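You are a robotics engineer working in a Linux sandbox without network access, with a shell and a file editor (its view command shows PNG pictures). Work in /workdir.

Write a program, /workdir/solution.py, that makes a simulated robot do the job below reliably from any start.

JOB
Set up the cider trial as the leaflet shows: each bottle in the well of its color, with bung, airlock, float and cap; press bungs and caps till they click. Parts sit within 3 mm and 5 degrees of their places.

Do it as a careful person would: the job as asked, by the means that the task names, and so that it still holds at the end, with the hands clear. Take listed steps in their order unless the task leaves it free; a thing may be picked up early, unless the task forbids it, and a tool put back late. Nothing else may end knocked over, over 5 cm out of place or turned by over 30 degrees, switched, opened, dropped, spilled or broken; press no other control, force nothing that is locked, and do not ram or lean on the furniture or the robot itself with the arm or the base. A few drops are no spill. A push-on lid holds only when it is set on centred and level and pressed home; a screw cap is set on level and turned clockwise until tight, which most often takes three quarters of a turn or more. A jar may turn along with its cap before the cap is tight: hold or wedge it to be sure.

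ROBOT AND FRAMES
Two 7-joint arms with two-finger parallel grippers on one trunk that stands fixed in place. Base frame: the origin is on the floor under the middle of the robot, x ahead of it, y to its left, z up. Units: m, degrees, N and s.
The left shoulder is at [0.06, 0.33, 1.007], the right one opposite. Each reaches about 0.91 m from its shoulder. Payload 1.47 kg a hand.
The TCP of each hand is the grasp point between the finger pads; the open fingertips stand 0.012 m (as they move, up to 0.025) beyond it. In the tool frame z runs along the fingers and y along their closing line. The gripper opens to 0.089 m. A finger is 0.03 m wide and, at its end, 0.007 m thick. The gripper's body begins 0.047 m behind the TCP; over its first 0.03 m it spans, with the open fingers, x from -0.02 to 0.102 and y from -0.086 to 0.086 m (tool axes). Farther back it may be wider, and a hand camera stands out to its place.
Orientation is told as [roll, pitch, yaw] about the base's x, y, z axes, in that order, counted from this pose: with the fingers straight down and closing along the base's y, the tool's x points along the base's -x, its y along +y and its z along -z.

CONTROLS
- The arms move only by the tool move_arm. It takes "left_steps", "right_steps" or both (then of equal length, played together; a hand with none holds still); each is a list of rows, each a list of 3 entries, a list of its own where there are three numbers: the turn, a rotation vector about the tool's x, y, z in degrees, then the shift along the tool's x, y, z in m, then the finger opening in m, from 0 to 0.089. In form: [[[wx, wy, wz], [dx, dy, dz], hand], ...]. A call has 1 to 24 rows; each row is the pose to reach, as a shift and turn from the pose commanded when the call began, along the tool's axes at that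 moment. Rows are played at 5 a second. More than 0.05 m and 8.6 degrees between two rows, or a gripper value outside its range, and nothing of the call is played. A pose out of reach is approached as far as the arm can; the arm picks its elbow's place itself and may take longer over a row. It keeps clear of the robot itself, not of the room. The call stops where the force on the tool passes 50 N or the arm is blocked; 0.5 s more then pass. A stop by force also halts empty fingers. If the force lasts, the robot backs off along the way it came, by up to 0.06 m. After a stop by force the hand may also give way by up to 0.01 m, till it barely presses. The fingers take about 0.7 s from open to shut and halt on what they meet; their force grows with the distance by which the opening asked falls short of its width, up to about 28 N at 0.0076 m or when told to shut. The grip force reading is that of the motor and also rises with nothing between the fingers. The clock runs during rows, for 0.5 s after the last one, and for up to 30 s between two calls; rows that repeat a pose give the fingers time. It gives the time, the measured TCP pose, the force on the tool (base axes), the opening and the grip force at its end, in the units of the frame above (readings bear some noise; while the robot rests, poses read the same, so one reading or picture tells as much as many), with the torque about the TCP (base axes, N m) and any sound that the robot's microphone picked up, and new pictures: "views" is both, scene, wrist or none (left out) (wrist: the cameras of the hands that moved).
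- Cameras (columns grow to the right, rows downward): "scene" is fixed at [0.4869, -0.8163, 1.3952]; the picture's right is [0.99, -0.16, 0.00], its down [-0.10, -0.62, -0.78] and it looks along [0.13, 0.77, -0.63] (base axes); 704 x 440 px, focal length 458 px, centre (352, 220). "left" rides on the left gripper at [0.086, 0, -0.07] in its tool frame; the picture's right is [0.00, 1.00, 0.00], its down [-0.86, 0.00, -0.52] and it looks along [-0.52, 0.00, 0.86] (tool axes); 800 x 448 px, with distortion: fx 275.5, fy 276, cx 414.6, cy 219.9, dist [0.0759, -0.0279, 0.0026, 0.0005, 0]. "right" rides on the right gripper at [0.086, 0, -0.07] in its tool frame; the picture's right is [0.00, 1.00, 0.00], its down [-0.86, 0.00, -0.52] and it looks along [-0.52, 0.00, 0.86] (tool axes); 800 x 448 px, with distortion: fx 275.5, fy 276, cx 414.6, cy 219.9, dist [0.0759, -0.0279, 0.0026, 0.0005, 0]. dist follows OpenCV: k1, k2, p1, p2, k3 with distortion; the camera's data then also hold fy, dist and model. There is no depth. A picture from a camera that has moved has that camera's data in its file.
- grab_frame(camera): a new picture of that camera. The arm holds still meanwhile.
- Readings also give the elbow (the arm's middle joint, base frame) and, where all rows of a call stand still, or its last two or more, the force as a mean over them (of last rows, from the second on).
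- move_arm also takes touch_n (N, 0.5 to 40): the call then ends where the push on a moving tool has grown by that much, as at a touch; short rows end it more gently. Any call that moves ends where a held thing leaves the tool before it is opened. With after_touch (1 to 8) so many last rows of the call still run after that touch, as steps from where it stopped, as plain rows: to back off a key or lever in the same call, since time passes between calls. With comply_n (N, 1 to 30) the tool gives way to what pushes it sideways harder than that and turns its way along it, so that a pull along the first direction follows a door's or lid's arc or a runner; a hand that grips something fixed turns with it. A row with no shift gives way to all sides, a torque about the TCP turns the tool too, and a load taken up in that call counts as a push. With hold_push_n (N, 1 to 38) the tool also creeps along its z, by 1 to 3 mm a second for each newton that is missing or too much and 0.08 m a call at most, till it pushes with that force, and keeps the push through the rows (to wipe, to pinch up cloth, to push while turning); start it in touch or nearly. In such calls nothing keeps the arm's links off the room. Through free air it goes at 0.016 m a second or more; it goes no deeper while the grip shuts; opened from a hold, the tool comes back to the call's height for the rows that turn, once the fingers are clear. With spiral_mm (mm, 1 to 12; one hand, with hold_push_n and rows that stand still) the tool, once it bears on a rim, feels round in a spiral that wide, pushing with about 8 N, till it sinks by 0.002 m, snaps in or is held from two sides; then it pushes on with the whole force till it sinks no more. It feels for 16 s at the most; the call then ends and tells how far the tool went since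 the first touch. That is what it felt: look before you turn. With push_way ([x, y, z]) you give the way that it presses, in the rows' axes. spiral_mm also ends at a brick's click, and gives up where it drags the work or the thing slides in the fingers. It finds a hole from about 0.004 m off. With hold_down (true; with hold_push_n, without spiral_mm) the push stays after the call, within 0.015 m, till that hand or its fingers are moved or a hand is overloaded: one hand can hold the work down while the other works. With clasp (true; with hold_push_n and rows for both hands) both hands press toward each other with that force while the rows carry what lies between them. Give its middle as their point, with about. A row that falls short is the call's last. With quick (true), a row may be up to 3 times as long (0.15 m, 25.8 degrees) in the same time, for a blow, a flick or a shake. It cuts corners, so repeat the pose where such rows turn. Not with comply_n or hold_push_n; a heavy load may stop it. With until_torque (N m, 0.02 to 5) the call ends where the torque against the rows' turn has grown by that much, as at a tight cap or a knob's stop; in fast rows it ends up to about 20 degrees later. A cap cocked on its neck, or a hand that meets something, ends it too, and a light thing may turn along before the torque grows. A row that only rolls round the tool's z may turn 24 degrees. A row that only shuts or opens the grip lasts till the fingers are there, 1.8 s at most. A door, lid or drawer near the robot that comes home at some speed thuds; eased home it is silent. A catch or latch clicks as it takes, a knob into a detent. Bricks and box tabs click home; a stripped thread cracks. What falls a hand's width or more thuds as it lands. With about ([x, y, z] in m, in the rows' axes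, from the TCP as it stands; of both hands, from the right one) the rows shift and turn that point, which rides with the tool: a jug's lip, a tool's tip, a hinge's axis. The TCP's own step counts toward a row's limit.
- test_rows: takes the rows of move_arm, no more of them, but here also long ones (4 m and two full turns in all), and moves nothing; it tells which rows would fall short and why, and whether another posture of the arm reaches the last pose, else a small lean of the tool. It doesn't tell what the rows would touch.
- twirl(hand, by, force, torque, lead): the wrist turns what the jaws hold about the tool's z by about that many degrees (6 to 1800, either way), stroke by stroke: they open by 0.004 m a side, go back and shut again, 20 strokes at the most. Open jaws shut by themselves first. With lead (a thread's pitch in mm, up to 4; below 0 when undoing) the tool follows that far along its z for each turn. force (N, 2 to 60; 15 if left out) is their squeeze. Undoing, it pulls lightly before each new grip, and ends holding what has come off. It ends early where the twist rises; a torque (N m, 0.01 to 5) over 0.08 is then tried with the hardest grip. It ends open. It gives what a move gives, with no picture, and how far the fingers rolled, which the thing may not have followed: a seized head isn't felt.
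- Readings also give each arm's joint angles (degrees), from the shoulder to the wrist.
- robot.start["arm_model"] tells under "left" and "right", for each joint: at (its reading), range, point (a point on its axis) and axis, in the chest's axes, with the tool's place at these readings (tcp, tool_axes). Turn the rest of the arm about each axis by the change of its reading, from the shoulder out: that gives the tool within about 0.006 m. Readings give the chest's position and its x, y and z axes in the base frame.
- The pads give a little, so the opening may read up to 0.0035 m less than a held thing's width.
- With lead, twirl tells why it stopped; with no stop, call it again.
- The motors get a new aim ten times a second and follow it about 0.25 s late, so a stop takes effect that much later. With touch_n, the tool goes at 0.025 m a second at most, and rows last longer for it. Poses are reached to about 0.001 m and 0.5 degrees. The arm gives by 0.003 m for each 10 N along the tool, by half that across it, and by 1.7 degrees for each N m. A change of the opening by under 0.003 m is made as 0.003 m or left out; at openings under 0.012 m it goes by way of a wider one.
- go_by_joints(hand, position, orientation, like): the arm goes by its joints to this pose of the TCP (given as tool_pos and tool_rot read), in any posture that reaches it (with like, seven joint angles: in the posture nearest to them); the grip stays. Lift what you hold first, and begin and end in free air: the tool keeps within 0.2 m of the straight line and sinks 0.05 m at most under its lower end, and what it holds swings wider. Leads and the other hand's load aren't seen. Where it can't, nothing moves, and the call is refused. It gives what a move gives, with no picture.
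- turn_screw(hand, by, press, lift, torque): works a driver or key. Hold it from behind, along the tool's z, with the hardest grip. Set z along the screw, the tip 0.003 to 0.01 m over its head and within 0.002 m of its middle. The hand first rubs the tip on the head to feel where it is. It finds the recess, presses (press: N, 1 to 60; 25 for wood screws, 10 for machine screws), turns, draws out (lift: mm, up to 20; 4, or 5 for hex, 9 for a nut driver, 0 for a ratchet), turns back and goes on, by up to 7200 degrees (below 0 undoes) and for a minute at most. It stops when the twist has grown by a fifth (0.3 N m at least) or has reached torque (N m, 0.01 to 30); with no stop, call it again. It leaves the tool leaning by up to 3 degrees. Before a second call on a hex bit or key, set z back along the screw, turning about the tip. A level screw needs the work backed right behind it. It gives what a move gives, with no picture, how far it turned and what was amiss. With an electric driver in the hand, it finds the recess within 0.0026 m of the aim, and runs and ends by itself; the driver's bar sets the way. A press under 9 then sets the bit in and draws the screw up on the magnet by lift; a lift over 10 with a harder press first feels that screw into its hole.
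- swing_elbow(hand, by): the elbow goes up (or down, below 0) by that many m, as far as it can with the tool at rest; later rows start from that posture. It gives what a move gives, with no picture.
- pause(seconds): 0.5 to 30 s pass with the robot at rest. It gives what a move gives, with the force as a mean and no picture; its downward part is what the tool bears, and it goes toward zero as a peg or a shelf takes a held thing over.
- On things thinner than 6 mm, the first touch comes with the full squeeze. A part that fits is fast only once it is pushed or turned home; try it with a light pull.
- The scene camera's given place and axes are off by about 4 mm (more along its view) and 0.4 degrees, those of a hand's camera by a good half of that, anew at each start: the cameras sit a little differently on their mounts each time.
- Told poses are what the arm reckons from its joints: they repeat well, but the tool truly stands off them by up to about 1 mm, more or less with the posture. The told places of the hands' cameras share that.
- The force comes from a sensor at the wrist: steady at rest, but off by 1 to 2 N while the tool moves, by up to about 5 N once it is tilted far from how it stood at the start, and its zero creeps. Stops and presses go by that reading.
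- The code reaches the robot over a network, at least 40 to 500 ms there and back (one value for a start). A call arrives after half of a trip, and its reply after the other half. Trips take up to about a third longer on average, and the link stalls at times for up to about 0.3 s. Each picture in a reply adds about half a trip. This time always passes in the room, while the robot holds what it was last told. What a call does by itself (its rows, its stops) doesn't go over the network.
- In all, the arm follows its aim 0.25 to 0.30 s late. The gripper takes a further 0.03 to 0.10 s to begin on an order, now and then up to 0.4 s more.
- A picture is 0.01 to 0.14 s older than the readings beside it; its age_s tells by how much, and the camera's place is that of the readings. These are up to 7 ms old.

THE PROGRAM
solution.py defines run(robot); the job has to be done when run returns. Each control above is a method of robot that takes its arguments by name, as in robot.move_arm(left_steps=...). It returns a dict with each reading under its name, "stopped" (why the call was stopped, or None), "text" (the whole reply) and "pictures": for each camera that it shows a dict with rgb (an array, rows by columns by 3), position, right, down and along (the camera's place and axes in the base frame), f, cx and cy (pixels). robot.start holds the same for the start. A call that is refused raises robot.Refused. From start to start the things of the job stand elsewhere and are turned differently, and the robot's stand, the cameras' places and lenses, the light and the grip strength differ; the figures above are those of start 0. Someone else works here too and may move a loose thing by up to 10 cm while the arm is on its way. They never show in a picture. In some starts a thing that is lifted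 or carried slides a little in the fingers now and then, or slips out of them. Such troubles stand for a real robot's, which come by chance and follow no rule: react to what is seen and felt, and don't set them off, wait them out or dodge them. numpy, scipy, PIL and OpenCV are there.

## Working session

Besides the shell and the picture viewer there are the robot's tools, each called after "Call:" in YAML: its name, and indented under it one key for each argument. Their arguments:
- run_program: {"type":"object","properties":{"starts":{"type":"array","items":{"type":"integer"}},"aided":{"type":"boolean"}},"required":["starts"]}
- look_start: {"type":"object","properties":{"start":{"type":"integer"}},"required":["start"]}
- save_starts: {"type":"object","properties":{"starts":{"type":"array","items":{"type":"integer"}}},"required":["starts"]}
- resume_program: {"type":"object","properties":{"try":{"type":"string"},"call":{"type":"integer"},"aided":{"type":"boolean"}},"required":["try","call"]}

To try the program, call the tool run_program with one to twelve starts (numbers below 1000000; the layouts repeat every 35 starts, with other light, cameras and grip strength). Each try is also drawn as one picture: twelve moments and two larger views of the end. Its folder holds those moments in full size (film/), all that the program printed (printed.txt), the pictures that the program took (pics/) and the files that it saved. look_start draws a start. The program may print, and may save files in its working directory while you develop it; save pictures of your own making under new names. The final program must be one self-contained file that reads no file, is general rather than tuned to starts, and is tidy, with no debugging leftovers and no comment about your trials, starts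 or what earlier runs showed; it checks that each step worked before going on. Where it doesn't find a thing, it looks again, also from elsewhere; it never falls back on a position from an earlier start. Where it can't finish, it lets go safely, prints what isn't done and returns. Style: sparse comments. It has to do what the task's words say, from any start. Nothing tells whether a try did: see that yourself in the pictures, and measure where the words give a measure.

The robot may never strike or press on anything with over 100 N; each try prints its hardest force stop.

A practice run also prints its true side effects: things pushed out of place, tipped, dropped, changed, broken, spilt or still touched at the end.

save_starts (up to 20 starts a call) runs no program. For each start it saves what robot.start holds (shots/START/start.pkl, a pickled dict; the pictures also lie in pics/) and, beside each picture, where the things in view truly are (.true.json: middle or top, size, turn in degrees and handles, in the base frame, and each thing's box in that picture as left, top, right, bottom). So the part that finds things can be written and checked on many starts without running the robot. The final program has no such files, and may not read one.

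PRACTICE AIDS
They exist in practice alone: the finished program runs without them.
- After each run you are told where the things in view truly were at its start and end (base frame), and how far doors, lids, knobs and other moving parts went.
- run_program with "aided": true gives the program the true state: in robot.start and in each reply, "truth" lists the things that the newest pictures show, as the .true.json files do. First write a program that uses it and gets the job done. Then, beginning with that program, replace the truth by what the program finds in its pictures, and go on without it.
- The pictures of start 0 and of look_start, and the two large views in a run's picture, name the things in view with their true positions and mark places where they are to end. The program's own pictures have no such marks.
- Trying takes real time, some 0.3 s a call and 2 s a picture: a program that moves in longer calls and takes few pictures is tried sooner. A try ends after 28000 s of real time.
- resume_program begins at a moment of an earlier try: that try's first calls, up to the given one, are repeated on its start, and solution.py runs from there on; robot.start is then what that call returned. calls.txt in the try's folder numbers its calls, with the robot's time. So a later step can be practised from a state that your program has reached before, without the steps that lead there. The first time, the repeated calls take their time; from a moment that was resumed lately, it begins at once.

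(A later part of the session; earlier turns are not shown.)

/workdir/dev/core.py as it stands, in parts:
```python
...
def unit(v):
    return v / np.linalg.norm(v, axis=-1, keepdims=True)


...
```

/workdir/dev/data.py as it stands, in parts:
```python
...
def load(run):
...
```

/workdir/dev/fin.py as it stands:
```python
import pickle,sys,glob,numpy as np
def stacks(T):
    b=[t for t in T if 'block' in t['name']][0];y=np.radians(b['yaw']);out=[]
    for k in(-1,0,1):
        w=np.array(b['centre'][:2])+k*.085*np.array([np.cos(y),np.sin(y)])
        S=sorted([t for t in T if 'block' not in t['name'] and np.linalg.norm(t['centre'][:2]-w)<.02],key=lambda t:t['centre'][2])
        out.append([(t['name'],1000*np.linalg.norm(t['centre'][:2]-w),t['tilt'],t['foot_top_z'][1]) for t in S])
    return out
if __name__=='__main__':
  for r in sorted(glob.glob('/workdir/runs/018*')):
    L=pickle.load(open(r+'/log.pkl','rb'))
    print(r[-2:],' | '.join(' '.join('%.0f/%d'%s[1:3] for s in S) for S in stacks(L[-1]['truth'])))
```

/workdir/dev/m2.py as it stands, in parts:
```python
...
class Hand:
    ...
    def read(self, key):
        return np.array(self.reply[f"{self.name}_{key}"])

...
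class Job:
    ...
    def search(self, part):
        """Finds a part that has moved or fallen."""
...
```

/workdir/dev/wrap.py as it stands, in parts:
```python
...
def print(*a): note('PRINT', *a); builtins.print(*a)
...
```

Call:
run_program:
  starts: [100,101,102,103,104,105,106,107,108,109,110,111]
  aided: false

```text
start 100: the program ran to its end; ended at 842 s after 423 calls; force stops 0; side effects: none; picture: runs/027_start100/film.png
truly, at the start (base frame, m): soapstone block middle [0.745, -0.038, 0.757], turned -110.0 degrees; red label bottle middle [0.656, 0.356, 0.815], turned -87.0 degrees; airlock middle [0.595, -0.28, 0.789], turned -90.0 degrees; airlock float middle [0.595, -0.345, 0.769], turned -90.0 degrees; yellow label bottle middle [0.746, 0.361, 0.815], turned -87.0 degrees; airlock middle [0.685, -0.28, 0.789], turned -90.0 degrees; airlock float middle [0.685, -0.345, 0.769], turned -90.0 degrees; green label bottle middle [0.566, 0.352, 0.815], turned -87.0 degrees; airlock middle [0.775, -0.28, 0.789], turned -90.0 degrees; airlock float middle [0.775, -0.345, 0.769], turned -90.0 degrees; rubber bung middle [0.571, 0.257, 0.762], turned -87.0 degrees; dust cap middle [0.595, -0.411, 0.754], turned -90.0 degrees; rubber bung middle [0.661, 0.262, 0.762], turned -87.0 degrees; dust cap middle [0.685, -0.411, 0.754], turned -90.0 degrees; rubber bung middle [0.751, 0.266, 0.762], turned -87.0 degrees; dust cap middle [0.775, -0.411, 0.754], turned -90.0 degrees
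truly, at the end (base frame, m): soapstone block middle [0.745, -0.038, 0.757], turned -110.0 degrees; red label bottle middle [0.775, 0.041, 0.816], turned -112.0 degrees; airlock middle [0.775, 0.042, 0.912], turned -68.0 degrees; airlock float middle [0.775, 0.042, 0.92], turned -57.0 degrees; yellow label bottle middle [0.745, -0.038, 0.816], turned -118.0 degrees; airlock middle [0.745, -0.038, 0.911], turned -72.0 degrees; airlock float middle [0.745, -0.039, 0.92], turned -65.0 degrees; green label bottle middle [0.716, -0.117, 0.816], turned -122.0 degrees; airlock middle [0.716, -0.118, 0.911], turned -75.0 degrees; airlock float middle [0.716, -0.116, 0.92], turned -73.0 degrees; rubber bung middle [0.716, -0.117, 0.882], turned -112.0 degrees; dust cap middle [0.774, 0.042, 0.949], turned -58.0 degrees; rubber bung middle [0.745, -0.038, 0.882], turned -107.0 degrees; dust cap middle [0.745, -0.038, 0.949], turned -59.0 degrees; rubber bung middle [0.775, 0.041, 0.882], turned -102.0 degrees; dust cap middle [0.716, -0.118, 0.949], turned -66.0 degrees
The float: it cannot be set in as it is held.
The cap: the arm did not get through.

start 101: the program ran to its end; ended at 725 s after 410 calls; force stops 0; side effects: none; picture: runs/027_start101/film.png
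truly, at the start (base frame, m): soapstone block middle [0.728, -0.072, 0.757], turned -73.0 degrees; red label bottle middle [0.711, 0.361, 0.815], turned -88.0 degrees; airlock middle [0.595, -0.28, 0.789], turned -90.0 degrees; airlock float middle [0.595, -0.345, 0.769], turned -90.0 degrees; yellow label bottle middle [0.801, 0.364, 0.815], turned -88.0 degrees; airlock middle [0.685, -0.28, 0.789], turned -90.0 degrees; airlock float middle [0.685, -0.345, 0.769], turned -90.0 degrees; green label bottle middle [0.621, 0.359, 0.815], turned -88.0 degrees; airlock middle [0.775, -0.28, 0.789], turned -90.0 degrees; airlock float middle [0.775, -0.345, 0.769], turned -90.0 degrees; rubber bung middle [0.623, 0.264, 0.762], turned -88.0 degrees; dust cap middle [0.595, -0.411, 0.754], turned -90.0 degrees; rubber bung middle [0.713, 0.266, 0.762], turned -88.0 degrees; dust cap middle [0.685, -0.411, 0.754], turned -90.0 degrees; rubber bung middle [0.803, 0.269, 0.762], turned -88.0 degrees; dust cap middle [0.775, -0.411, 0.754], turned -90.0 degrees
truly, at the end (base frame, m): soapstone block middle [0.728, -0.072, 0.757], turned -73.0 degrees; red label bottle middle [0.704, 0.01, 0.816], turned -118.0 degrees; airlock middle [0.704, 0.01, 0.911], turned -68.0 degrees; airlock float middle [0.702, 0.009, 0.92], turned -63.0 degrees; yellow label bottle middle [0.728, -0.071, 0.816], turned -122.0 degrees; airlock middle [0.727, -0.071, 0.912], turned -74.0 degrees; airlock float middle [0.725, -0.07, 0.92], turned -66.0 degrees; green label bottle middle [0.752, -0.153, 0.816], turned -130.0 degrees; airlock middle [0.751, -0.152, 0.912], turned -80.0 degrees; airlock float middle [0.75, -0.153, 0.92], turned -74.0 degrees; rubber bung middle [0.752, -0.153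, 0.882], turned -115.0 degrees; dust cap middle [0.704, 0.01, 0.949], turned -4.0 degrees; rubber bung middle [0.728, -0.071, 0.882], turned -112.0 degrees; dust cap middle [0.726, -0.07, 0.95], turned -60.0 degrees; rubber bung middle [0.704, 0.01, 0.882], turned -109.0 degrees; dust cap middle [0.751, -0.152, 0.949], turned -69.0 degrees
The cap: it slipped out of the fingers.
The cap: the arm did not get through.

start 102: the program ran to its end; ended at 747 s after 387 calls; force stops 0; side effects: none; picture: runs/027_start102/film.png
truly, at the start (base frame, m): soapstone block middle [0.714, -0.046, 0.757], turned -78.0 degrees; red label bottle middle [0.705, 0.353, 0.815], turned -102.0 degrees; airlock middle [0.588, -0.281, 0.789], turned -92.0 degrees; airlock float middle [0.585, -0.346, 0.769], turned -92.0 degrees; yellow label bottle middle [0.793, 0.334, 0.815], turned -102.0 degrees; airlock middle [0.678, -0.285, 0.789], turned -92.0 degrees; airlock float middle [0.675, -0.35, 0.769], turned -92.0 degrees; green label bottle middle [0.617, 0.372, 0.815], turned -102.0 degrees; airlock middle [0.768, -0.289, 0.789], turned -92.0 degrees; airlock float middle [0.765, -0.354, 0.769], turned -92.0 degrees; rubber bung middle [0.597, 0.279, 0.762], turned -102.0 degrees; dust cap middle [0.583, -0.412, 0.754], turned -92.0 degrees; rubber bung middle [0.685, 0.26, 0.762], turned -102.0 degrees; dust cap middle [0.673, -0.416, 0.754], turned -92.0 degrees; rubber bung middle [0.773, 0.241, 0.762], turned -102.0 degrees; dust cap middle [0.763, -0.419, 0.754], turned -92.0 degrees
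truly, at the end (base frame, m): soapstone block middle [0.714, -0.046, 0.757], turned -78.0 degrees; red label bottle middle [0.697, 0.037, 0.816], turned -129.0 degrees; airlock middle [0.697, 0.037, 0.911], turned -68.0 degrees; airlock float middle [0.697, 0.036, 0.92], turned -60.0 degrees; yellow label bottle middle [0.715, -0.047, 0.816], turned -132.0 degrees; airlock middle [0.714, -0.046, 0.911], turned -74.0 degrees; airlock float middle [0.714, -0.045, 0.92], turned -67.0 degrees; green label bottle middle [0.732, -0.13, 0.816], turned -141.0 degrees; airlock middle [0.732, -0.13, 0.911], turned -81.0 degrees; airlock float middle [0.731, -0.13, 0.92], turned -74.0 degrees; rubber bung middle [0.732, -0.13, 0.882], turned -133.0 degrees; dust cap middle [0.697, 0.037, 0.949], turned -53.0 degrees; rubber bung middle [0.715, -0.047, 0.882], turned -125.0 degrees; dust cap middle [0.714, -0.046, 0.949], turned -61.0 degrees; rubber bung middle [0.697, 0.037, 0.882], turned -120.0 degrees; dust cap middle [0.732, -0.13, 0.949], turned -68.0 degrees

start 103: the program ran to its end; ended at 750 s after 400 calls; force stops 0; side effects: none; picture: runs/027_start103/film.png
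truly, at the start (base frame, m): soapstone block middle [0.672, -0.066, 0.757], turned -70.0 degrees; red label bottle middle [0.672, 0.336, 0.815], turned -69.0 degrees; airlock middle [0.59, -0.292, 0.789], turned -90.0 degrees; airlock float middle [0.59, -0.357, 0.769], turned -90.0 degrees; yellow label bottle middle [0.756, 0.368, 0.815], turned -69.0 degrees; airlock middle [0.68, -0.292, 0.789], turned -90.0 degrees; airlock float middle [0.68, -0.357, 0.769], turned -90.0 degrees; green label bottle middle [0.588, 0.303, 0.815], turned -69.0 degrees; airlock middle [0.77, -0.291, 0.789], turned -90.0 degrees; airlock float middle [0.77, -0.356, 0.769], turned -90.0 degrees; rubber bung middle [0.621, 0.215, 0.762], turned -69.0 degrees; dust cap middle [0.59, -0.423, 0.754], turned -90.0 degrees; rubber bung middle [0.706, 0.247, 0.762], turned -69.0 degrees; dust cap middle [0.68, -0.423, 0.754], turned -90.0 degrees; rubber bung middle [0.79, 0.279, 0.762], turned -69.0 degrees; dust cap middle [0.77, -0.422, 0.754], turned -90.0 degrees
truly, at the end (base frame, m): soapstone block middle [0.672, -0.066, 0.757], turned -70.0 degrees; red label bottle middle [0.643, 0.014, 0.816], turned -99.0 degrees; airlock middle [0.643, 0.013, 0.912], turned -63.0 degrees; airlock float middle [0.643, 0.013, 0.92], turned -45.0 degrees; yellow label bottle middle [0.672, -0.067, 0.816], turned -105.0 degrees; airlock middle [0.671, -0.067, 0.911], turned -71.0 degrees; airlock float middle [0.672, -0.068, 0.92], turned -64.0 degrees; green label bottle middle [0.7, -0.145, 0.816], turned -107.0 degrees; airlock middle [0.7, -0.145, 0.912], turned -77.0 degrees; airlock float middle [0.7, -0.145, 0.92], turned -72.0 degrees; rubber bung middle [0.7, -0.145, 0.882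], turned -93.0 degrees; dust cap middle [0.643, 0.013, 0.949], turned -49.0 degrees; rubber bung middle [0.672, -0.067, 0.882], turned -95.0 degrees; dust cap middle [0.671, -0.067, 0.949], turned -58.0 degrees; rubber bung middle [0.643, 0.014, 0.882], turned -93.0 degrees; dust cap middle [0.7, -0.145, 0.949], turned -65.0 degrees
The bottle: it slipped out of the fingers.

start 104: the program ran to its end; ended at 889 s after 400 calls; force stops 0; side effects: none; picture: runs/027_start104/film.png
truly, at the start (base frame, m): soapstone block middle [0.798, -0.015, 0.757], turned -83.0 degrees; red label bottle middle [0.673, 0.352, 0.815], turned -84.0 degrees; airlock middle [0.595, -0.28, 0.789], turned -90.0 degrees; airlock float middle [0.595, -0.345, 0.769], turned -90.0 degrees; yellow label bottle middle [0.762, 0.361, 0.815], turned -84.0 degrees; airlock middle [0.685, -0.28, 0.789], turned -90.0 degrees; airlock float middle [0.685, -0.345, 0.769], turned -90.0 degrees; green label bottle middle [0.583, 0.343, 0.815], turned -84.0 degrees; airlock middle [0.775, -0.28, 0.789], turned -90.0 degrees; airlock float middle [0.775, -0.345, 0.769], turned -90.0 degrees; rubber bung middle [0.593, 0.248, 0.762], turned -84.0 degrees; dust cap middle [0.595, -0.411, 0.754], turned -90.0 degrees; rubber bung middle [0.683, 0.257, 0.762], turned -84.0 degrees; dust cap middle [0.685, -0.411, 0.754], turned -90.0 degrees; rubber bung middle [0.772, 0.266, 0.762], turned -84.0 degrees; dust cap middle [0.775, -0.411, 0.754], turned -90.0 degrees
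truly, at the end (base frame, m): soapstone block middle [0.798, -0.015, 0.757], turned -83.0 degrees; red label bottle middle [0.787, 0.069, 0.816], turned -105.0 degrees; airlock middle [0.786, 0.069, 0.911], turned -61.0 degrees; airlock float middle [0.786, 0.069, 0.92], turned -59.0 degrees; yellow label bottle middle [0.797, -0.015, 0.816], turned -110.0 degrees; airlock middle [0.797, -0.015, 0.911], turned -71.0 degrees; airlock float middle [0.798, -0.016, 0.92], turned -66.0 degrees; green label bottle middle [0.808, -0.099, 0.816], turned -115.0 degrees; airlock middle [0.808, -0.098, 0.911], turned -85.0 degrees; airlock float middle [0.807, -0.097, 0.92], turned -73.0 degrees; rubber bung middle [0.808, -0.099, 0.882], turned -116.0 degrees; dust cap middle [0.786, 0.069, 0.949], turned -52.0 degrees; rubber bung middle [0.797, -0.015, 0.882], turned -100.0 degrees; dust cap middle [0.797, -0.015, 0.949], turned -59.0 degrees; rubber bung middle [0.787, 0.069, 0.882], turned -96.0 degrees; dust cap middle [0.808, -0.098, 0.949], turned -67.0 degrees

start 105: the program ran to its end; ended at 861 s after 406 calls; force stops 1, the hardest at 50 N; side effects: none; picture: runs/027_start105/film.png
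truly, at the start (base frame, m): soapstone block middle [0.797, -0.04, 0.757], turned -70.0 degrees; red label bottle middle [0.708, 0.352, 0.815], turned -102.0 degrees; airlock middle [0.587, -0.303, 0.789], turned -91.0 degrees; airlock float middle [0.586, -0.368, 0.769], turned -91.0 degrees; yellow label bottle middle [0.796, 0.334, 0.815], turned -102.0 degrees; airlock middle [0.677, -0.305, 0.789], turned -91.0 degrees; airlock float middle [0.676, -0.37, 0.769], turned -91.0 degrees; green label bottle middle [0.619, 0.37, 0.815], turned -102.0 degrees; airlock middle [0.767, -0.307, 0.789], turned -91.0 degrees; airlock float middle [0.766, -0.372, 0.769], turned -91.0 degrees; rubber bung middle [0.6, 0.277, 0.762], turned -102.0 degrees; dust cap middle [0.584, -0.434, 0.754], turned -91.0 degrees; rubber bung middle [0.688, 0.259, 0.762], turned -102.0 degrees; dust cap middle [0.674, -0.436, 0.754], turned -91.0 degrees; rubber bung middle [0.777, 0.241, 0.762], turned -102.0 degrees; dust cap middle [0.764, -0.438, 0.754], turned -91.0 degrees
truly, at the end (base frame, m): soapstone block middle [0.797, -0.04, 0.757], turned -70.0 degrees; red label bottle middle [0.768, 0.04, 0.816], turned -126.0 degrees; airlock middle [0.768, 0.04, 0.912], turned -67.0 degrees; airlock float middle [0.767, 0.04, 0.92], turned -58.0 degrees; yellow label bottle middle [0.797, -0.04, 0.816], turned -128.0 degrees; airlock middle [0.797, -0.04, 0.911], turned -72.0 degrees; airlock float middle [0.797, -0.041, 0.92], turned -58.0 degrees; green label bottle middle [0.826, -0.119, 0.816], turned -150.0 degrees; airlock middle [0.827, -0.119, 0.911], turned -78.0 degrees; airlock float middle [0.827, -0.12, 0.92], turned -67.0 degrees; rubber bung middle [0.826, -0.119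, 0.882], turned -134.0 degrees; dust cap middle [0.767, 0.04, 0.949], turned -52.0 degrees; rubber bung middle [0.797, -0.04, 0.882], turned -121.0 degrees; dust cap middle [0.797, -0.04, 0.949], turned -56.0 degrees; rubber bung middle [0.768, 0.04, 0.882], turned -117.0 degrees; dust cap middle [0.827, -0.119, 0.949], turned -67.0 degrees

start 106: the program ran to its end; ended at 835 s after 386 calls; force stops 0; side effects: none; picture: runs/027_start106/film.png
truly, at the start (base frame, m): soapstone block middle [0.721, -0.085, 0.757], turned -91.0 degrees; red label bottle middle [0.688, 0.352, 0.815], turned -78.0 degrees; airlock middle [0.593, -0.296, 0.789], turned -89.0 degrees; airlock float middle [0.594, -0.361, 0.769], turned -89.0 degrees; yellow label bottle middle [0.776, 0.371, 0.815], turned -78.0 degrees; airlock middle [0.683, -0.294, 0.789], turned -89.0 degrees; airlock float middle [0.684, -0.359, 0.769], turned -89.0 degrees; green label bottle middle [0.6, 0.333, 0.815], turned -78.0 degrees; airlock middle [0.773, -0.292, 0.789], turned -89.0 degrees; airlock float middle [0.774, -0.357, 0.769], turned -89.0 degrees; rubber bung middle [0.62, 0.24, 0.762], turned -78.0 degrees; dust cap middle [0.596, -0.427, 0.754], turned -89.0 degrees; rubber bung middle [0.708, 0.259, 0.762], turned -78.0 degrees; dust cap middle [0.686, -0.425, 0.754], turned -89.0 degrees; rubber bung middle [0.796, 0.278, 0.762], turned -78.0 degrees; dust cap middle [0.776, -0.423, 0.754], turned -89.0 degrees
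truly, at the end (base frame, m): soapstone block middle [0.721, -0.085, 0.757], turned -91.0 degrees; red label bottle middle [0.722, 0.001, 0.816], turned -107.0 degrees; airlock middle [0.722, 0.0, 0.911], turned -67.0 degrees; airlock float middle [0.722, 0.0, 0.92], turned -57.0 degrees; yellow label bottle middle [0.721, -0.084, 0.816], turned -114.0 degrees; airlock middle [0.721, -0.084, 0.911], turned -72.0 degrees; airlock float middle [0.722, -0.085, 0.92], turned -65.0 degrees; green label bottle middle [0.72, -0.169, 0.816], turned -115.0 degrees; airlock middle [0.719, -0.169, 0.912], turned -78.0 degrees; airlock float middle [0.719, -0.169, 0.92], turned -76.0 degrees; rubber bung middle [0.72, -0.169, 0.882], turned -108.0 degrees; dust cap middle [0.722, 0.0, 0.949], turned -52.0 degrees; rubber bung middle [0.721, -0.084, 0.882], turned -105.0 degrees; dust cap middle [0.721, -0.084, 0.949], turned -57.0 degrees; rubber bung middle [0.722, 0.001, 0.882], turned -101.0 degrees; dust cap middle [0.719, -0.169, 0.949], turned -66.0 degrees

start 107: the program ran to its end; ended at 951 s after 417 calls; force stops 0; side effects: none; picture: runs/027_start107/film.png
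truly, at the start (base frame, m): soapstone block middle [0.747, -0.003, 0.757], turned -100.0 degrees; red label bottle middle [0.66, 0.348, 0.815], turned -91.0 degrees; airlock middle [0.592, -0.289, 0.789], turned -90.0 degrees; airlock float middle [0.592, -0.354, 0.769], turned -90.0 degrees; yellow label bottle middle [0.75, 0.346, 0.815], turned -91.0 degrees; airlock middle [0.682, -0.288, 0.789], turned -90.0 degrees; airlock float middle [0.682, -0.353, 0.769], turned -90.0 degrees; green label bottle middle [0.57, 0.349, 0.815], turned -91.0 degrees; airlock middle [0.772, -0.287, 0.789], turned -90.0 degrees; airlock float middle [0.772, -0.352, 0.769], turned -90.0 degrees; rubber bung middle [0.568, 0.254, 0.762], turned -91.0 degrees; dust cap middle [0.593, -0.42, 0.754], turned -90.0 degrees; rubber bung middle [0.658, 0.253, 0.762], turned -91.0 degrees; dust cap middle [0.683, -0.419, 0.754], turned -90.0 degrees; rubber bung middle [0.748, 0.251, 0.762], turned -91.0 degrees; dust cap middle [0.773, -0.418, 0.754], turned -90.0 degrees
truly, at the end (base frame, m): soapstone block middle [0.747, -0.003, 0.757], turned -100.0 degrees; red label bottle middle [0.762, 0.081, 0.816], turned -113.0 degrees; airlock middle [0.761, 0.081, 0.911], turned -64.0 degrees; airlock float middle [0.761, 0.082, 0.92], turned -45.0 degrees; yellow label bottle middle [0.747, -0.003, 0.816], turned -118.0 degrees; airlock middle [0.747, -0.003, 0.911], turned -68.0 degrees; airlock float middle [0.746, -0.004, 0.92], turned -61.0 degrees; green label bottle middle [0.733, -0.087, 0.816], turned -125.0 degrees; airlock middle [0.733, -0.087, 0.911], turned -72.0 degrees; airlock float middle [0.734, -0.087, 0.92], turned -66.0 degrees; rubber bung middle [0.733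, -0.087, 0.882], turned -111.0 degrees; dust cap middle [0.761, 0.081, 0.949], turned -57.0 degrees; rubber bung middle [0.747, -0.003, 0.882], turned -108.0 degrees; dust cap middle [0.747, -0.003, 0.949], turned -56.0 degrees; rubber bung middle [0.762, 0.081, 0.882], turned -102.0 degrees; dust cap middle [0.733, -0.087, 0.949], turned -59.0 degrees
The float: it cannot be set in as it is held.
The cap: the arm did not get through.

start 108: the program ran to its end; ended at 717 s after 393 calls; force stops 0; side effects: none; picture: runs/027_start108/film.png
truly, at the start (base frame, m): soapstone block middle [0.742, -0.038, 0.757], turned -95.0 degrees; red label bottle middle [0.681, 0.352, 0.815], turned -83.0 degrees; airlock middle [0.596, -0.281, 0.789], turned -96.0 degrees; airlock float middle [0.589, -0.345, 0.769], turned -96.0 degrees; yellow label bottle middle [0.771, 0.364, 0.815], turned -83.0 degrees; airlock middle [0.685, -0.291, 0.789], turned -96.0 degrees; airlock float middle [0.678, -0.355, 0.769], turned -96.0 degrees; green label bottle middle [0.592, 0.34, 0.815], turned -83.0 degrees; airlock middle [0.775, -0.301, 0.789], turned -96.0 degrees; airlock float middle [0.768, -0.365, 0.769], turned -96.0 degrees; rubber bung middle [0.605, 0.246, 0.762], turned -83.0 degrees; dust cap middle [0.581, -0.411, 0.754], turned -96.0 degrees; rubber bung middle [0.694, 0.258, 0.762], turned -83.0 degrees; dust cap middle [0.671, -0.421, 0.754], turned -96.0 degrees; rubber bung middle [0.783, 0.269, 0.762], turned -83.0 degrees; dust cap middle [0.76, -0.431, 0.754], turned -96.0 degrees
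truly, at the end (base frame, m): soapstone block middle [0.742, -0.038, 0.757], turned -95.0 degrees; red label bottle middle [0.75, 0.047, 0.816], turned -107.0 degrees; airlock middle [0.75, 0.047, 0.911], turned -74.0 degrees; airlock float middle [0.751, 0.047, 0.92], turned -67.0 degrees; yellow label bottle middle [0.742, -0.038, 0.816], turned -113.0 degrees; airlock middle [0.742, -0.038, 0.911], turned -77.0 degrees; airlock float middle [0.742, -0.039, 0.92], turned -72.0 degrees; green label bottle middle [0.734, -0.123, 0.816], turned -117.0 degrees; airlock middle [0.733, -0.123, 0.912], turned -82.0 degrees; airlock float middle [0.733, -0.122, 0.92], turned -81.0 degrees; rubber bung middle [0.734, -0.123, 0.882], turned -108.0 degrees; dust cap middle [0.75, 0.047, 0.949], turned -60.0 degrees; rubber bung middle [0.742, -0.038, 0.882], turned -104.0 degrees; dust cap middle [0.742, -0.038, 0.949], turned -65.0 degrees; rubber bung middle [0.75, 0.047, 0.882], turned -99.0 degrees; dust cap middle [0.733, -0.123, 0.949], turned -71.0 degrees

start 109: the program ran to its end; ended at 720 s after 385 calls; force stops 0; side effects: none; picture: runs/027_start109/film.png
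truly, at the start (base frame, m): soapstone block middle [0.76, -0.002, 0.757], turned -81.0 degrees; red label bottle middle [0.665, 0.328, 0.815], turned -93.0 degrees; airlock middle [0.595, -0.28, 0.789], turned -90.0 degrees; airlock float middle [0.595, -0.345, 0.769], turned -90.0 degrees; yellow label bottle middle [0.755, 0.324, 0.815], turned -93.0 degrees; airlock middle [0.685, -0.28, 0.789], turned -90.0 degrees; airlock float middle [0.685, -0.345, 0.769], turned -90.0 degrees; green label bottle middle [0.575, 0.333, 0.815], turned -93.0 degrees; airlock middle [0.775, -0.28, 0.789], turned -90.0 degrees; airlock float middle [0.775, -0.345, 0.769], turned -90.0 degrees; rubber bung middle [0.571, 0.238, 0.762], turned -93.0 degrees; dust cap middle [0.595, -0.411, 0.754], turned -90.0 degrees; rubber bung middle [0.661, 0.234, 0.762], turned -93.0 degrees; dust cap middle [0.685, -0.411, 0.754], turned -90.0 degrees; rubber bung middle [0.75, 0.229, 0.762], turned -93.0 degrees; dust cap middle [0.775, -0.411, 0.754], turned -90.0 degrees
truly, at the end (base frame, m): soapstone block middle [0.76, -0.002, 0.757], turned -81.0 degrees; red label bottle middle [0.746, 0.083, 0.816], turned -112.0 degrees; airlock middle [0.747, 0.083, 0.911], turned -64.0 degrees; airlock float middle [0.746, 0.082, 0.92], turned -57.0 degrees; yellow label bottle middle [0.76, -0.002, 0.816], turned -118.0 degrees; airlock middle [0.759, -0.002, 0.912], turned -70.0 degrees; airlock float middle [0.76, 0.0, 0.92], turned -64.0 degrees; green label bottle middle [0.774, -0.085, 0.816], turned -124.0 degrees; airlock middle [0.773, -0.085, 0.911], turned -74.0 degrees; airlock float middle [0.774, -0.086, 0.92], turned -80.0 degrees; rubber bung middle [0.774, -0.085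, 0.882], turned -111.0 degrees; dust cap middle [0.747, 0.083, 0.949], turned -50.0 degrees; rubber bung middle [0.76, -0.002, 0.882], turned -108.0 degrees; dust cap middle [0.759, -0.002, 0.949], turned -56.0 degrees; rubber bung middle [0.746, 0.083, 0.882], turned -103.0 degrees; dust cap middle [0.773, -0.085, 0.949], turned -65.0 degrees

start 110: the program ran to its end; ended at 713 s after 394 calls; force stops 0; side effects: none; picture: runs/027_start110/film.png
truly, at the start (base frame, m): soapstone block middle [0.739, -0.08, 0.757], turned -101.0 degrees; red label bottle middle [0.674, 0.356, 0.815], turned -100.0 degrees; airlock middle [0.595, -0.28, 0.789], turned -90.0 degrees; airlock float middle [0.595, -0.345, 0.769], turned -90.0 degrees; yellow label bottle middle [0.763, 0.34, 0.815], turned -100.0 degrees; airlock middle [0.685, -0.28, 0.789], turned -90.0 degrees; airlock float middle [0.685, -0.345, 0.769], turned -90.0 degrees; green label bottle middle [0.586, 0.371, 0.815], turned -100.0 degrees; airlock middle [0.775, -0.28, 0.789], turned -90.0 degrees; airlock float middle [0.775, -0.345, 0.769], turned -90.0 degrees; rubber bung middle [0.569, 0.278, 0.762], turned -100.0 degrees; dust cap middle [0.595, -0.411, 0.754], turned -90.0 degrees; rubber bung middle [0.658, 0.262, 0.762], turned -100.0 degrees; dust cap middle [0.685, -0.411, 0.754], turned -90.0 degrees; rubber bung middle [0.746, 0.247, 0.762], turned -100.0 degrees; dust cap middle [0.775, -0.411, 0.754], turned -90.0 degrees
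truly, at the end (base frame, m): soapstone block middle [0.739, -0.08, 0.757], turned -101.0 degrees; red label bottle middle [0.756, 0.003, 0.816], turned -127.0 degrees; airlock middle [0.755, 0.003, 0.911], turned -70.0 degrees; airlock float middle [0.756, 0.003, 0.92], turned -62.0 degrees; yellow label bottle middle [0.74, -0.08, 0.816], turned -132.0 degrees; airlock middle [0.74, -0.08, 0.912], turned -75.0 degrees; airlock float middle [0.739, -0.079, 0.92], turned -68.0 degrees; green label bottle middle [0.723, -0.163, 0.816], turned -140.0 degrees; airlock middle [0.723, -0.163, 0.911], turned -80.0 degrees; airlock float middle [0.722, -0.164, 0.92], turned -74.0 degrees; rubber bung middle [0.723, -0.163, 0.882], turned -132.0 degrees; dust cap middle [0.755, 0.003, 0.949], turned -53.0 degrees; rubber bung middle [0.74, -0.08, 0.882], turned -124.0 degrees; dust cap middle [0.739, -0.079, 0.949], turned -62.0 degrees; rubber bung middle [0.756, 0.003, 0.882], turned -118.0 degrees; dust cap middle [0.723, -0.163, 0.949], turned -69.0 degrees

start 111: the program ran to its end; ended at 810 s after 406 calls; force stops 0; side effects: none; picture: runs/027_start111/film.png
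truly, at the start (base frame, m): soapstone block middle [0.725, -0.065, 0.757], turned -90.0 degrees; red label bottle middle [0.7, 0.341, 0.815], turned -82.0 degrees; airlock middle [0.595, -0.28, 0.789], turned -90.0 degrees; airlock float middle [0.595, -0.345, 0.769], turned -90.0 degrees; yellow label bottle middle [0.789, 0.354, 0.815], turned -82.0 degrees; airlock middle [0.685, -0.28, 0.789], turned -90.0 degrees; airlock float middle [0.685, -0.345, 0.769], turned -90.0 degrees; green label bottle middle [0.611, 0.329, 0.815], turned -82.0 degrees; airlock middle [0.775, -0.28, 0.789], turned -90.0 degrees; airlock float middle [0.775, -0.345, 0.769], turned -90.0 degrees; rubber bung middle [0.625, 0.235, 0.762], turned -82.0 degrees; dust cap middle [0.595, -0.411, 0.754], turned -90.0 degrees; rubber bung middle [0.714, 0.247, 0.762], turned -82.0 degrees; dust cap middle [0.685, -0.411, 0.754], turned -90.0 degrees; rubber bung middle [0.803, 0.26, 0.762], turned -82.0 degrees; dust cap middle [0.775, -0.411, 0.754], turned -90.0 degrees
truly, at the end (base frame, m): soapstone block middle [0.725, -0.065, 0.757], turned -90.0 degrees; red label bottle middle [0.725, 0.02, 0.816], turned -106.0 degrees; airlock middle [0.724, 0.02, 0.912], turned -68.0 degrees; airlock float middle [0.723, 0.021, 0.92], turned -55.0 degrees; yellow label bottle middle [0.725, -0.064, 0.816], turned -111.0 degrees; airlock middle [0.725, -0.064, 0.911], turned -74.0 degrees; airlock float middle [0.725, -0.065, 0.92], turned -66.0 degrees; green label bottle middle [0.725, -0.15, 0.816], turned -118.0 degrees; airlock middle [0.725, -0.15, 0.911], turned -80.0 degrees; airlock float middle [0.725, -0.151, 0.92], turned -77.0 degrees; rubber bung middle [0.725, -0.15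, 0.882], turned -109.0 degrees; dust cap middle [0.723, 0.02, 0.949], turned -53.0 degrees; rubber bung middle [0.725, -0.064, 0.882], turned -105.0 degrees; dust cap middle [0.725, -0.064, 0.949], turned -61.0 degrees; rubber bung middle [0.725, 0.02, 0.882], turned -100.0 degrees; dust cap middle [0.725, -0.15, 0.949], turned -68.0 degrees
The bottle: it slipped out of the fingers.
```

```bash
cd /workdir/dev; python - <<'E'
from fin import *
for r in sorted(glob.glob('/workdir/runs/02[456]*')):
    L=pickle.load(open(r+'/log.pkl','rb'))
    T=[e['truth'] for e in L if e.get('truth')]
    best={}
    full=[t for t in T if len(t)>=16]
    if not full: print(r[-12:],'no full',max(len(t) for t in T[-10:])); continue
    print(r[-12:],' | '.join(' '.join('%.1f/%d'%s[1:3] for s in S) for S in stacks(full[-1])))
print(T[-1][1])
E
grep -n "airlock\[\|heard\|release" ../runs/027_start101/out.txt | grep -v ">p\|>mount" | cut -c1-130 | tail -48
```

```text
/024_start20 1.4/0 1.4/0 1.4/0 2.8/0 1.4/0 | 1.0/0 1.0/0 1.0/0 1.0/0 1.0/0 | 0.4/0 0.4/0
/024_start21 1.1/0 1.1/0 1.1/0 0.5/0 1.1/0 | 1.0/0 1.0/0 1.0/0 2.0/0 1.0/0 | 1.1/0 1.1/3
/024_start23 0.8/0 0.8/0 1.8/0 2.2/0 1.8/0 | 1.0/0 1.0/0 1.0/0 2.2/0 1.0/0 | 0.8/0 0.8/0 1.9/0 1.1/0 1.9/0
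/024_start24 0.8/0 0.8/0 0.8/0 1.8/0 0.8/0 | 1.4/0 1.4/0 1.4/0 1.0/0 1.4/0 | 1.2/0 1.2/0 1.4/0 0.8/0 1.2/0
/025_start25 0.1/0 0.1/0 0.1/0 1.4/0 0.1/0 | 1.0/0 1.0/0 1.0/0 1.4/0 1.0/0 | 0.1/0 0.1/0 0.1/0 1.1/0 0.1/0
/025_start26 1.0/0 1.0/0 2.0/0 2.2/0 2.0/0 | 1.0/0 1.0/0 1.0/0 2.0/0 2.0/0 | 0.9/0 0.9/0 1.4/0 2.2/0 1.4/0
/025_start28 2.2/0 2.2/0 2.2/0 1.2/0 2.2/0 | 1.0/0 1.0/0 1.0/0 1.0/0 1.0/0 | 0.3/0 0.3/0 0.3/0 1.1/0 0.3/0
/025_start29 0.6/0 0.6/1 1.3/1 2.0/1 2.0/1 | 1.0/0 1.0/0 1.4/0 1.4/0 1.4/0 | 1.0/0 1.0/0 1.0/0 0.9/0 1.0/0
/025_start30 0.9/0 0.9/0 1.4/0 2.2/0 1.4/0 | 1.0/0 1.0/0 1.4/0 0.0/0 1.4/0 | 0.9/0 0.9/0 0.9/0 1.9/0 0.9/0
/025_start31 0.3/0 0.3/0 1.2/0 2.2/0 1.2/0 | 2.2/1 3.6/2 5.4/2 5.7/2 6.7/2 | 
/025_start32 0.7/0 0.7/0 0.7/0 1.1/0 0.7/0 | 0.0/0 0.0/0 0.0/0 1.4/0 0.0/0 | 0.9/0 0.9/0 0.9/0 1.1/0 0.9/0
/025_start33 1.1/0 1.1/0 1.1/0 0.1/0 1.5/0 | 1.4/0 1.4/0 1.4/0 1.4/0 1.4/0 | 1.1/0 1.1/0 1.1/0 1.6/0 1.1/0
/025_start34 0.7/0 0.7/0 1.8/0 2.7/0 1.8/0 | 0.0/0 0.0/0 0.0/0 1.4/0 0.0/0 | 0.5/0 0.5/0 0.5/0 0.7/0 0.5/0
/025_start35 0.1/0 0.1/0 0.1/0 0.1/0 0.1/0 | 1.0/0 1.0/1 1.4/1 2.2/1 1.4/1 | 0.9/0 0.9/0 0.9/0 0.9/0 0.9/0
/026_start36 0.5/0 0.5/0 0.5/0 1.1/0 0.5/0 | 1.4/0 1.4/0 1.0/0 1.0/0 1.0/0 | 1.1/0 1.1/0 0.5/0 1.8/0 0.5/0
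/026_start37 0.4/0 0.4/0 0.4/0 0.4/0 0.4/0 | 0.0/0 0.0/0 0.0/0 1.0/0 0.0/0 | 0.8/0 0.8/0 0.8/0 1.8/0 0.8/0
/026_start38 0.7/0 0.7/0 0.5/0 1.9/0 0.5/0 | 1.0/0 1.0/0 1.4/0 1.0/0 1.4/0 | 0.7/0 0.7/0 1.6/0 2.7/0 1.6/0
/026_start39 0.7/0 1.3/2 2.0/2 4.2/2 3.4/2 | 1.0/0 1.0/0 1.0/0 0.0/0 1.0/0 | 1.6/0 1.6/0 1.6/0 1.6/0 1.6/0
/026_start40 0.6/0 0.6/0 0.6/0 2.0/0 0.6/0 | 0.0/0 0.0/0 1.0/0 1.0/0 1.0/0 | 1.3/0 1.3/1 0.6/1 0.6/1 0.6/1
/026_start41 1.0/0 1.0/0 1.4/0 0.0/0 1.4/0 | 0.0/0 0.0/0 0.0/0 0.0/0 0.0/0 | 1.0/0 1.0/0 2.2/0 3.2/0 2.2/0
/026_start42 0.9/0 0.9/0 0.9/0 1.4/0 0.9/0 | 1.4/0 1.4/0 0.0/0 1.0/0 0.0/0 | 1.1/0 1.1/0 1.1/0 0.9/0 1.1/0
/026_start66 0.3/0 0.3/0 1.4/0 1.2/0 1.4/0 | 1.0/0 1.0/0 0.0/0 2.0/0 0.0/0 | 1.5/0 1.5/0 0.9/0 2.0/0 0.9/0
{'name': 'red label bottle', 'centre': [0.703, 0.009, 0.816], 'size': [0.058, 0.058, 0.135], 'yaw': -117.0, 'tilt': 0, 'foot_top_z': [0.749, 0.884]}
123: 341.4    =measure (airlock[ 0.5948 -0.2806  0.829 ] 1.000)
124: 341.4    =measure (airlock[ 0.5948 -0.2806  0.8308] 1.000)
125: 343.0    =measure (airlock[ 0.5954 -0.2808  0.8308] 0.950)
126: 343.0    =measure (airlock[ 0.5949 -0.2807  0.8293] 0.993)
127: 345.7    =measure (airlock[ 0.5949 -0.2808  0.8294] 0.973)
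128: 345.7    =measure (airlock[ 0.5949 -0.2808  0.8293] 0.984)
130: 347.2  >insert #187  right airlock[ 0.5949 -0.2808  0.8293] site[0.703 0.009]
131: 355.8    =find_held (airlock[ 0.6542 -0.0166  0.9948] 0.886)
134: 366.8     release at [0.7009 0.0069 0.9506] F [0.  0.2 0.3] part z 0.9514
135: 370.2  >seated #196  airlock[0.7035 0.009  0.9514] site[0.703 0.009]
136: 373.4    =measure (airlock[0.7039 0.0087 0.9509] 0.987)
142: 378.5    =measure (airlock[ 0.6846 -0.2808  0.8294] 1.000)
143: 378.5    =measure (airlock[ 0.6847 -0.2808  0.831 ] 1.000)
144: 380.2    =measure (airlock[ 0.6852 -0.2808  0.831 ] 0.975)
145: 380.2    =measure (airlock[ 0.6847 -0.2808  0.8295] 0.986)
146: 382.9    =measure (airlock[ 0.685  -0.281   0.8296] 0.964)
147: 382.9    =measure (airlock[ 0.6847 -0.281   0.829 ] 0.965)
149: 384.6  >insert #207  right airlock[ 0.6847 -0.281   0.829 ] site[ 0.727 -0.072]
150: 391.3    =find_held (airlock[ 0.6757 -0.0901  0.9952][-0.01 -0.    1.  ] 0.877)
152: 399.7     release at [ 0.7251 -0.0727  0.9515] F [-1.  -0.3  3.7] part z 0.9525
153: 403.5  >seated #214  airlock[ 0.7274 -0.0717  0.9515] site[ 0.727 -0.072]
154: 406.7    =measure (airlock[ 0.7261 -0.0706  0.9518] 0.947)
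160: 411.1    =measure (airlock[ 0.7747 -0.281   0.8294] 1.000)
161: 411.1    =measure (airlock[ 0.7747 -0.281   0.831 ] 1.000)
162: 412.8    =measure (airlock[ 0.7753 -0.281   0.8309] 1.000)
163: 412.8    =measure (airlock[ 0.7748 -0.281   0.8294] 1.000)
164: 415.5    =measure (airlock[ 0.775  -0.281   0.8295] 0.964)
165: 415.5    =measure (airlock[ 0.7748 -0.281   0.8292] 0.965)
167: 417.2  >insert #225  right airlock[ 0.7748 -0.281   0.8292] site[ 0.752 -0.154]
168: 422.0    =find_held (airlock[ 0.6974 -0.1658  0.9958][-0.02 -0.    1.  ] 0.872)
170: 431.3     release at [ 0.7481 -0.1536  0.951 ] F [-0.9 -0.3  3.2] part z 0.9516
171: 434.6  >seated #232  airlock[ 0.7513 -0.1536  0.9514] site[ 0.752 -0.154]
172: 437.9    =measure (airlock[ 0.7513 -0.1527  0.9517] 1.000)
187: 458.0    =measure (airlock[0.7038 0.0087 0.9515] 1.000)
188: 465.5     release at [0.7026 0.0091 0.9912] F [-0.2 -0.2 -0.6] part z 0.9746
205: 491.5    =measure (airlock[ 0.7261 -0.0705  0.9516] 1.000)
206: 498.8     release at [ 0.7247 -0.0709  0.9906] F [ 0.2 -0.3 -0.4] part z 0.9747
223: 523.1    =measure (airlock[ 0.7511 -0.1528  0.9515] 1.000)
224: 530.6     release at [ 0.7504 -0.1531  0.991 ] F [ 0.   0.  -0.9] part z 0.9748
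267: 595.6    =measure (airlock[0.7038 0.0086 0.9515] 1.000)
268: 604.4     release at [0.7033 0.0081 0.9767] F [ 0.  -0.1  2.5] part z 0.9553
273: 624.6    heard snap
288: 649.1    =measure (airlock[ 0.7263 -0.0707  0.9517] 1.000)
289: 655.7     release at [ 0.7255 -0.0702  0.9758] F [ 0.4 -0.1  2.6] part z 0.9549
294: 671.0    heard snap
309: 692.7    =measure (airlock[ 0.7511 -0.1528  0.9516] 1.000)
310: 701.5     release at [ 0.7508 -0.1529  0.9755] F [0.8 0.  1.9] part z 0.9538
315: 716.8    heard snap
```

```bash
cd /workdir/dev; cat > t41.py <<'E'
from lg import *
import sys
run,k=sys.argv[1],int(sys.argv[2])
G=L(run);last=None
B=[t for e in G if e.get('truth') for t in e['truth'] if 'block' in t['name']][0];y=np.radians(B['yaw'])
w=np.array(B['centre'][:2])+k*.085*np.array([np.cos(y),np.sin(y)])
for i,e in enumerate(G):
    if not e.get('truth') or 'time_s' not in e: continue
    S=sorted([t for t in e['truth'] if 'block' not in t['name'] and np.linalg.norm(t['centre'][:2]-w)<.008 and t['centre'][2]<.96],key=lambda t:t['centre'][2])
    s=' '.join('%s(%.0f,%.0f,%.0f)t%d'%(t['name'].split()[-1][:3],*(1000*(t['centre'][:2]-w)),1000*t['centre'][2],t['tilt']) for t in S[:2])
    if s!=last and len(S)>1: print(i,e['time_s'],e['tag'],s,np.round(e['left_contact_force']),np.round(e['right_contact_force']),e.get('heard') or '');last=s
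E
python t41.py 026_start39 -1 | head -24; echo; python t41.py 025_start35 0 | head -20;  echo; python t41.py 025_start29 -1 | head -20; echo;  python t41.py 026_start40 1 | head -20
```

```text
165 322.0 insert bung bot(-1,0,816)t0 bun(0,0,905)t0 [ 0. -0. -0.] [0. 0. 0.] 
166 323.3 insert bung bot(-1,0,816)t0 bun(0,0,906)t0 [ 0. -0.  0.] [0. 0. 0.] 
167 327.0 insert bung bot(-1,0,817)t0 bun(-2,0,892)t1 [-2.  1.  9.] [0. 0. 0.] 
168 328.9 insert bung bot(-1,0,816)t0 bun(-2,0,893)t2 [ 0. -0.  0.] [ 0.  0. -0.] 
179 342.7 press bung bot(-1,0,816)t0 bun(-2,0,892)t3 [-0. -0. 10.] [ 1.  0. -0.] 
180 344.0 press bung bot(-1,0,816)t0 bun(-2,0,887)t3 [ 2. -1.  9.] [ 1. -0. -0.] 
181 345.3 press bung bot(-1,0,816)t0 bun(-2,0,887)t4 [-1.  1. 13.] [ 1.  0. -0.] 
182 346.6 press bung bot(-1,0,816)t0 bun(-2,1,887)t4 [-2.  1. 17.] [ 1.  0. -0.] 
184 349.2 press bung bot(-1,0,816)t0 bun(-2,1,886)t4 [-3.  1. 23.] [ 1. -0.  0.] 
186 351.7 press bung bot(-1,0,816)t0 bun(-2,0,883)t3 [ 1.  0. 26.] [ 1.  0. -0.] snap
187 354.0 press bung bot(-1,0,816)t0 bun(-1,1,882)t2 [ 0. -0. -0.] [ 1.  0. -0.] 

154 362.6 insert bung bot(0,0,816)t0 bun(0,1,904)t0 [1. 1. 0.] [ 0.  0. -0.] 
155 366.1 insert bung bot(0,1,816)t0 bun(0,1,888)t1 [1. 1. 0.] [1. 1. 6.] 
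168 384.9 press bung bot(0,1,816)t0 bun(0,1,887)t1 [1. 1. 0.] [ 1. -1. 12.] 
170 387.7 press bung bot(0,1,816)t0 bun(0,1,886)t1 [1. 1. 0.] [-1. -2. 18.] 
171 389.1 press bung bot(0,1,816)t0 bun(-1,1,886)t2 [1. 1. 0.] [ 0. -0. 21.] 
172 390.4 press bung bot(0,1,816)t0 bun(0,1,882)t0 [1. 1. 0.] [ 2. -0. 21.] snap
205 454.8 press bung bot(0,1,816)t0 bun(0,1,882)t1 [ 0.  2. 20.] [ 0.  0. -1.] 
244 544.6 insert airlock bot(0,1,817)t0 bun(0,1,883)t1 [1. 1. 0.] [-0.  0.  3.] 
245 546.1 insert airlock bot(0,1,816)t0 bun(0,1,882)t1 [1. 1. 0.] [ 1.  0. -1.] 

153 334.8 insert bung bot(1,1,816)t0 bun(1,2,904)t0 [-0.  0. -0.] [-0.  1. -0.] 
154 336.3 insert bung bot(1,1,816)t0 bun(1,1,904)t0 [-0. -0. -0.] [-0.  1. -0.] 
155 339.9 insert bung bot(1,1,817)t0 bun(1,1,892)t1 [-2.  1.  1.] [-0.  1. -0.] 
156 341.7 insert bung bot(-0,1,816)t0 bun(-0,1,891)t1 [-0.  0. -0.] [-0.  1. -0.] 
165 354.3 press bung bot(-0,1,817)t0 bun(-0,1,892)t1 [1. 0. 4.] [-0.  1.  0.] 
166 355.7 press bung bot(-0,1,816)t0 bun(-0,1,892)t1 [-1.  1.  8.] [-0.  1.  0.] 
167 357.2 press bung bot(-0,1,816)t0 bun(-0,1,891)t1 [-0.  0. 11.] [-0.  1.  0.] 
168 358.6 press bung bot(-0,1,817)t0 bun(-0,1,888)t2 [ 2. -1. 10.] [-0.  1.  0.] 
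169 360.0 press bung bot(-0,1,816)t0 bun(-0,1,887)t2 [ 1. -0. 13.] [-0.  1.  0.] 
171 362.8 press bung bot(-0,1,816)t0 bun(-0,1,887)t3 [-0. -0. 19.] [-0.  1.  0.] 
172 364.2 press bung bot(-0,1,816)t0 bun(-0,1,886)t3 [-2.  1. 23.] [-0.  1.  0.] 
174 367.2 press bung bot(-0,1,816)t0 bun(-0,1,882)t2 [-0. -0.  0.] [-0.  1. -0.] snap
191 411.4 insert airlock bot(-0,1,816)t0 bun(-0,1,882)t1 [-0.  0. -0.] [0. 1. 4.] 

88 220.4 insert bung bot(0,0,816)t0 bun(0,0,904)t0 [0. 0. 0.] [-1. -0. -1.] 
89 224.3 insert bung bot(0,0,816)t0 bun(0,0,891)t2 [-2.  2. 10.] [-1. -0. -1.] 
98 238.6 press bung bot(0,0,816)t0 bun(0,1,891)t2 [-0.  0.  1.] [-1. -0. -1.] 
101 243.0 press bung bot(0,0,816)t0 bun(-1,1,888)t4 [ 1. -1.  8.] [-1. -0. -1.] 
104 247.5 press bung bot(0,0,816)t0 bun(-1,1,887)t5 [-1.  1. 16.] [-1. -0. -1.] 
106 250.5 press bung bot(0,0,816)t0 bun(0,1,886)t5 [-3.  2. 22.] [-1. -0. -1.] 
108 254.0 press bung bot(1,0,817)t0 bun(0,1,886)t5 [-1.  1.  2.] [-1. -0. -1.] 
109 258.1 press bung bot(0,0,816)t0 bun(0,0,882)t1 [-1. -0.  3.] [-1. -0. -1.] snap
330 808.7 pick airlock bot(2,-1,817)t1 bun(3,-1,883)t1 [0. 0. 0.] [-5. -1.  4.] 
331 812.7 insert airlock bot(1,-1,816)t0 bun(1,-1,882)t1 [ 0.  0. -0.] [-1. -0. -1.] 
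```

```bash
cd /workdir/dev; cat > t42.py <<'E'
from lg import *
import re
R=[]
for r in sorted(sum((glob.glob('/workdir/runs/'+p) for p in sys.argv[1:]),[])):
    T=open(r+'/out.txt').read().split('\n');G=pickle.load(open(r+'/log.pkl','rb'));P={}
    num=lambda s:np.array(s.split(),float)
    for i,l in enumerate(T):
        if '>press' in l and 'bung' in l:
            n=int(re.search(r'#(\d+)',l)[1]);site=num(re.search(r'site\[(.*?)\]',l)[1]);top=num(re.search(r'bung\[(.*?)\]',l)[1])
            E=[]
            for e in G[n:]:
                if not e['tag'].startswith('press'): break
                E.append(e)
            h=min(('left','right'),key=lambda h:np.linalg.norm(np.array(E[-1][h+'_tool_pos'][:2])-site))
            k=next((j for j,e in enumerate(E) if 'snap' in str(e.get('heard'))),None)
            if k is None: continue
            P[tuple(site.round(2))]=(site,h,top,max(e[h+'_contact_force'][2] for e in E[:k]),len(E),max((t['tilt'] for e in E for t in e['truth'] or [] if 'bung' in t['name'] and np.linalg.norm(t['centre'][:2]-site)<.01),default=-1),E[k][h+'_contact_force'][2],E[-2][h+'_contact_force'][2])
        if '>seated' in l and 'airlock' in l and 'measure' in T[i+1] and 'True' in T[i+2]:
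            site=num(re.search(r'site\[(.*?)\]',l)[1]);home=num(re.search(r'airlock\[(.*?)\]',l)[1]);top=num(re.search(r'airlock\[(.*?)\]',T[i+1])[1])
            p=min(P.values(),key=lambda p:np.linalg.norm(p[0]-site))
            rad=unit(site-[.06,.33 if p[1]=='left' else -.33]);ax=np.array([rad,[-rad[1],rad[0]]])
            R.append([p[1]=='left',*(1000*ax@(top-home)[:2]),*(1000*ax@(top[:2]-site)),*(1000*ax@(p[2][:2]-site)),1000*(p[2][2]-.896),*p[3:]])
            if np.linalg.norm(R[-1][1:3])>1.1 or p[5]>3: print(r[-12:],np.round(R[-1],1))
R=np.array(R,float)
for h in (1,0): print(h,(R[:,0]==h).sum(),R[R[:,0]==h].mean(0).round(2),'\n    ',R[R[:,0]==h].std(0).round(2))
print(np.histogram(R[R[:,10]>=0,10],np.arange(9))[0])
E
python t42.py '02[4567]*'
```

```text
/024_start23 [ 1.  -1.   0.2 -2.1  0.2 -3.2  0.6 10.6 25.8 29.   6.  23.  27.2]
/024_start24 [ 1.   0.6  0.7 -2.3  0.3 -0.5  0.3  9.5 29.7 16.   4.   3.1  3.1]
/025_start26 [ 1.  -1.5  0.1 -3.7  0.2 -1.9 -0.2  6.8 14.  12.   4.  15.1 20.7]
/025_start28 [ 1.  -0.   0.1 -0.1  1.2  0.   0.8 11.9 29.5 16.   6.   2.9  2.9]
/025_start29 [ 1.  -1.2  0.5 -2.4  0.6 -0.4  0.6  9.3 25.2 14.   3.   0.4  0.4]
/025_start30 [ 1.  -0.9  1.3 -1.3 -0.   0.1 -0.8  7.8 17.  13.   1.  16.7 22.8]
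/025_start31 [ 1.  -1.3  1.1 -3.8  3.6 -0.3 -1.2 11.3 23.2 15.   4.  23.  26.2]
/026_start39 [ 1.  -1.2  0.6 -3.  -0.5 -1.7 -0.9 10.4 26.8 14.   4.  26.1 26.1]
/026_start40 [ 1.  -0.3 -0.1 -1.2 -2.4 -2.  -0.5  9.  24.7 15.   5.   2.6  2.6]
/026_start42 [ 0.  -0.3  0.7 -3.2  1.1 -3.4 -0.3 10.6 27.1 15.   4.  27.2 27.2]
027_start101 [ 1.  -1.7  0.3 -1.5  0.7 -0.6  0.9  6.6 14.4 12.  -1.  14.9 20.9]
027_start102 [ 1.  -0.9  1.1 -1.2  2.1 -0.  -0.1 10.3 25.  15.  -1.  29.  29. ]
027_start105 [ 1.  -1.5 -0.5 -2.6 -1.1 -0.3 -1.  12.  30.5 16.  -1.   2.1  2.1]
027_start110 [ 1.  -0.6  1.4 -0.8  0.5 -0.5  0.5 10.4 23.5 14.  -1.  23.9 23.9]
027_start111 [ 1.  -1.2 -0.5 -2.7 -3.9 -0.9 -1.2 12.7 27.7 15.  -1.  26.5 26.5]
027_start111 [ 1.   1.2  0.4  0.7 -2.1 -0.1 -0.2  6.8 18.1 13.  -1.  17.2 24.5]
1 86 [ 1.   -0.22  0.23 -0.99 -0.35 -0.5  -0.27  7.87 21.16 13.64  0.98 18.3  20.58] 
     [0.   0.51 0.45 1.11 1.17 0.7  0.65 2.2  4.72 2.02 1.85 7.14 8.88]
0 10 [ 0.   -0.06  0.05 -0.36  0.74 -0.54  0.69  7.15 21.88 13.4   1.8  21.85 24.82] 
     [0.   0.44 0.39 1.09 1.82 1.18 1.53 2.33 4.34 1.02 1.54 4.47 1.89]
[ 0 13 29 10  5  1  2  0]
```

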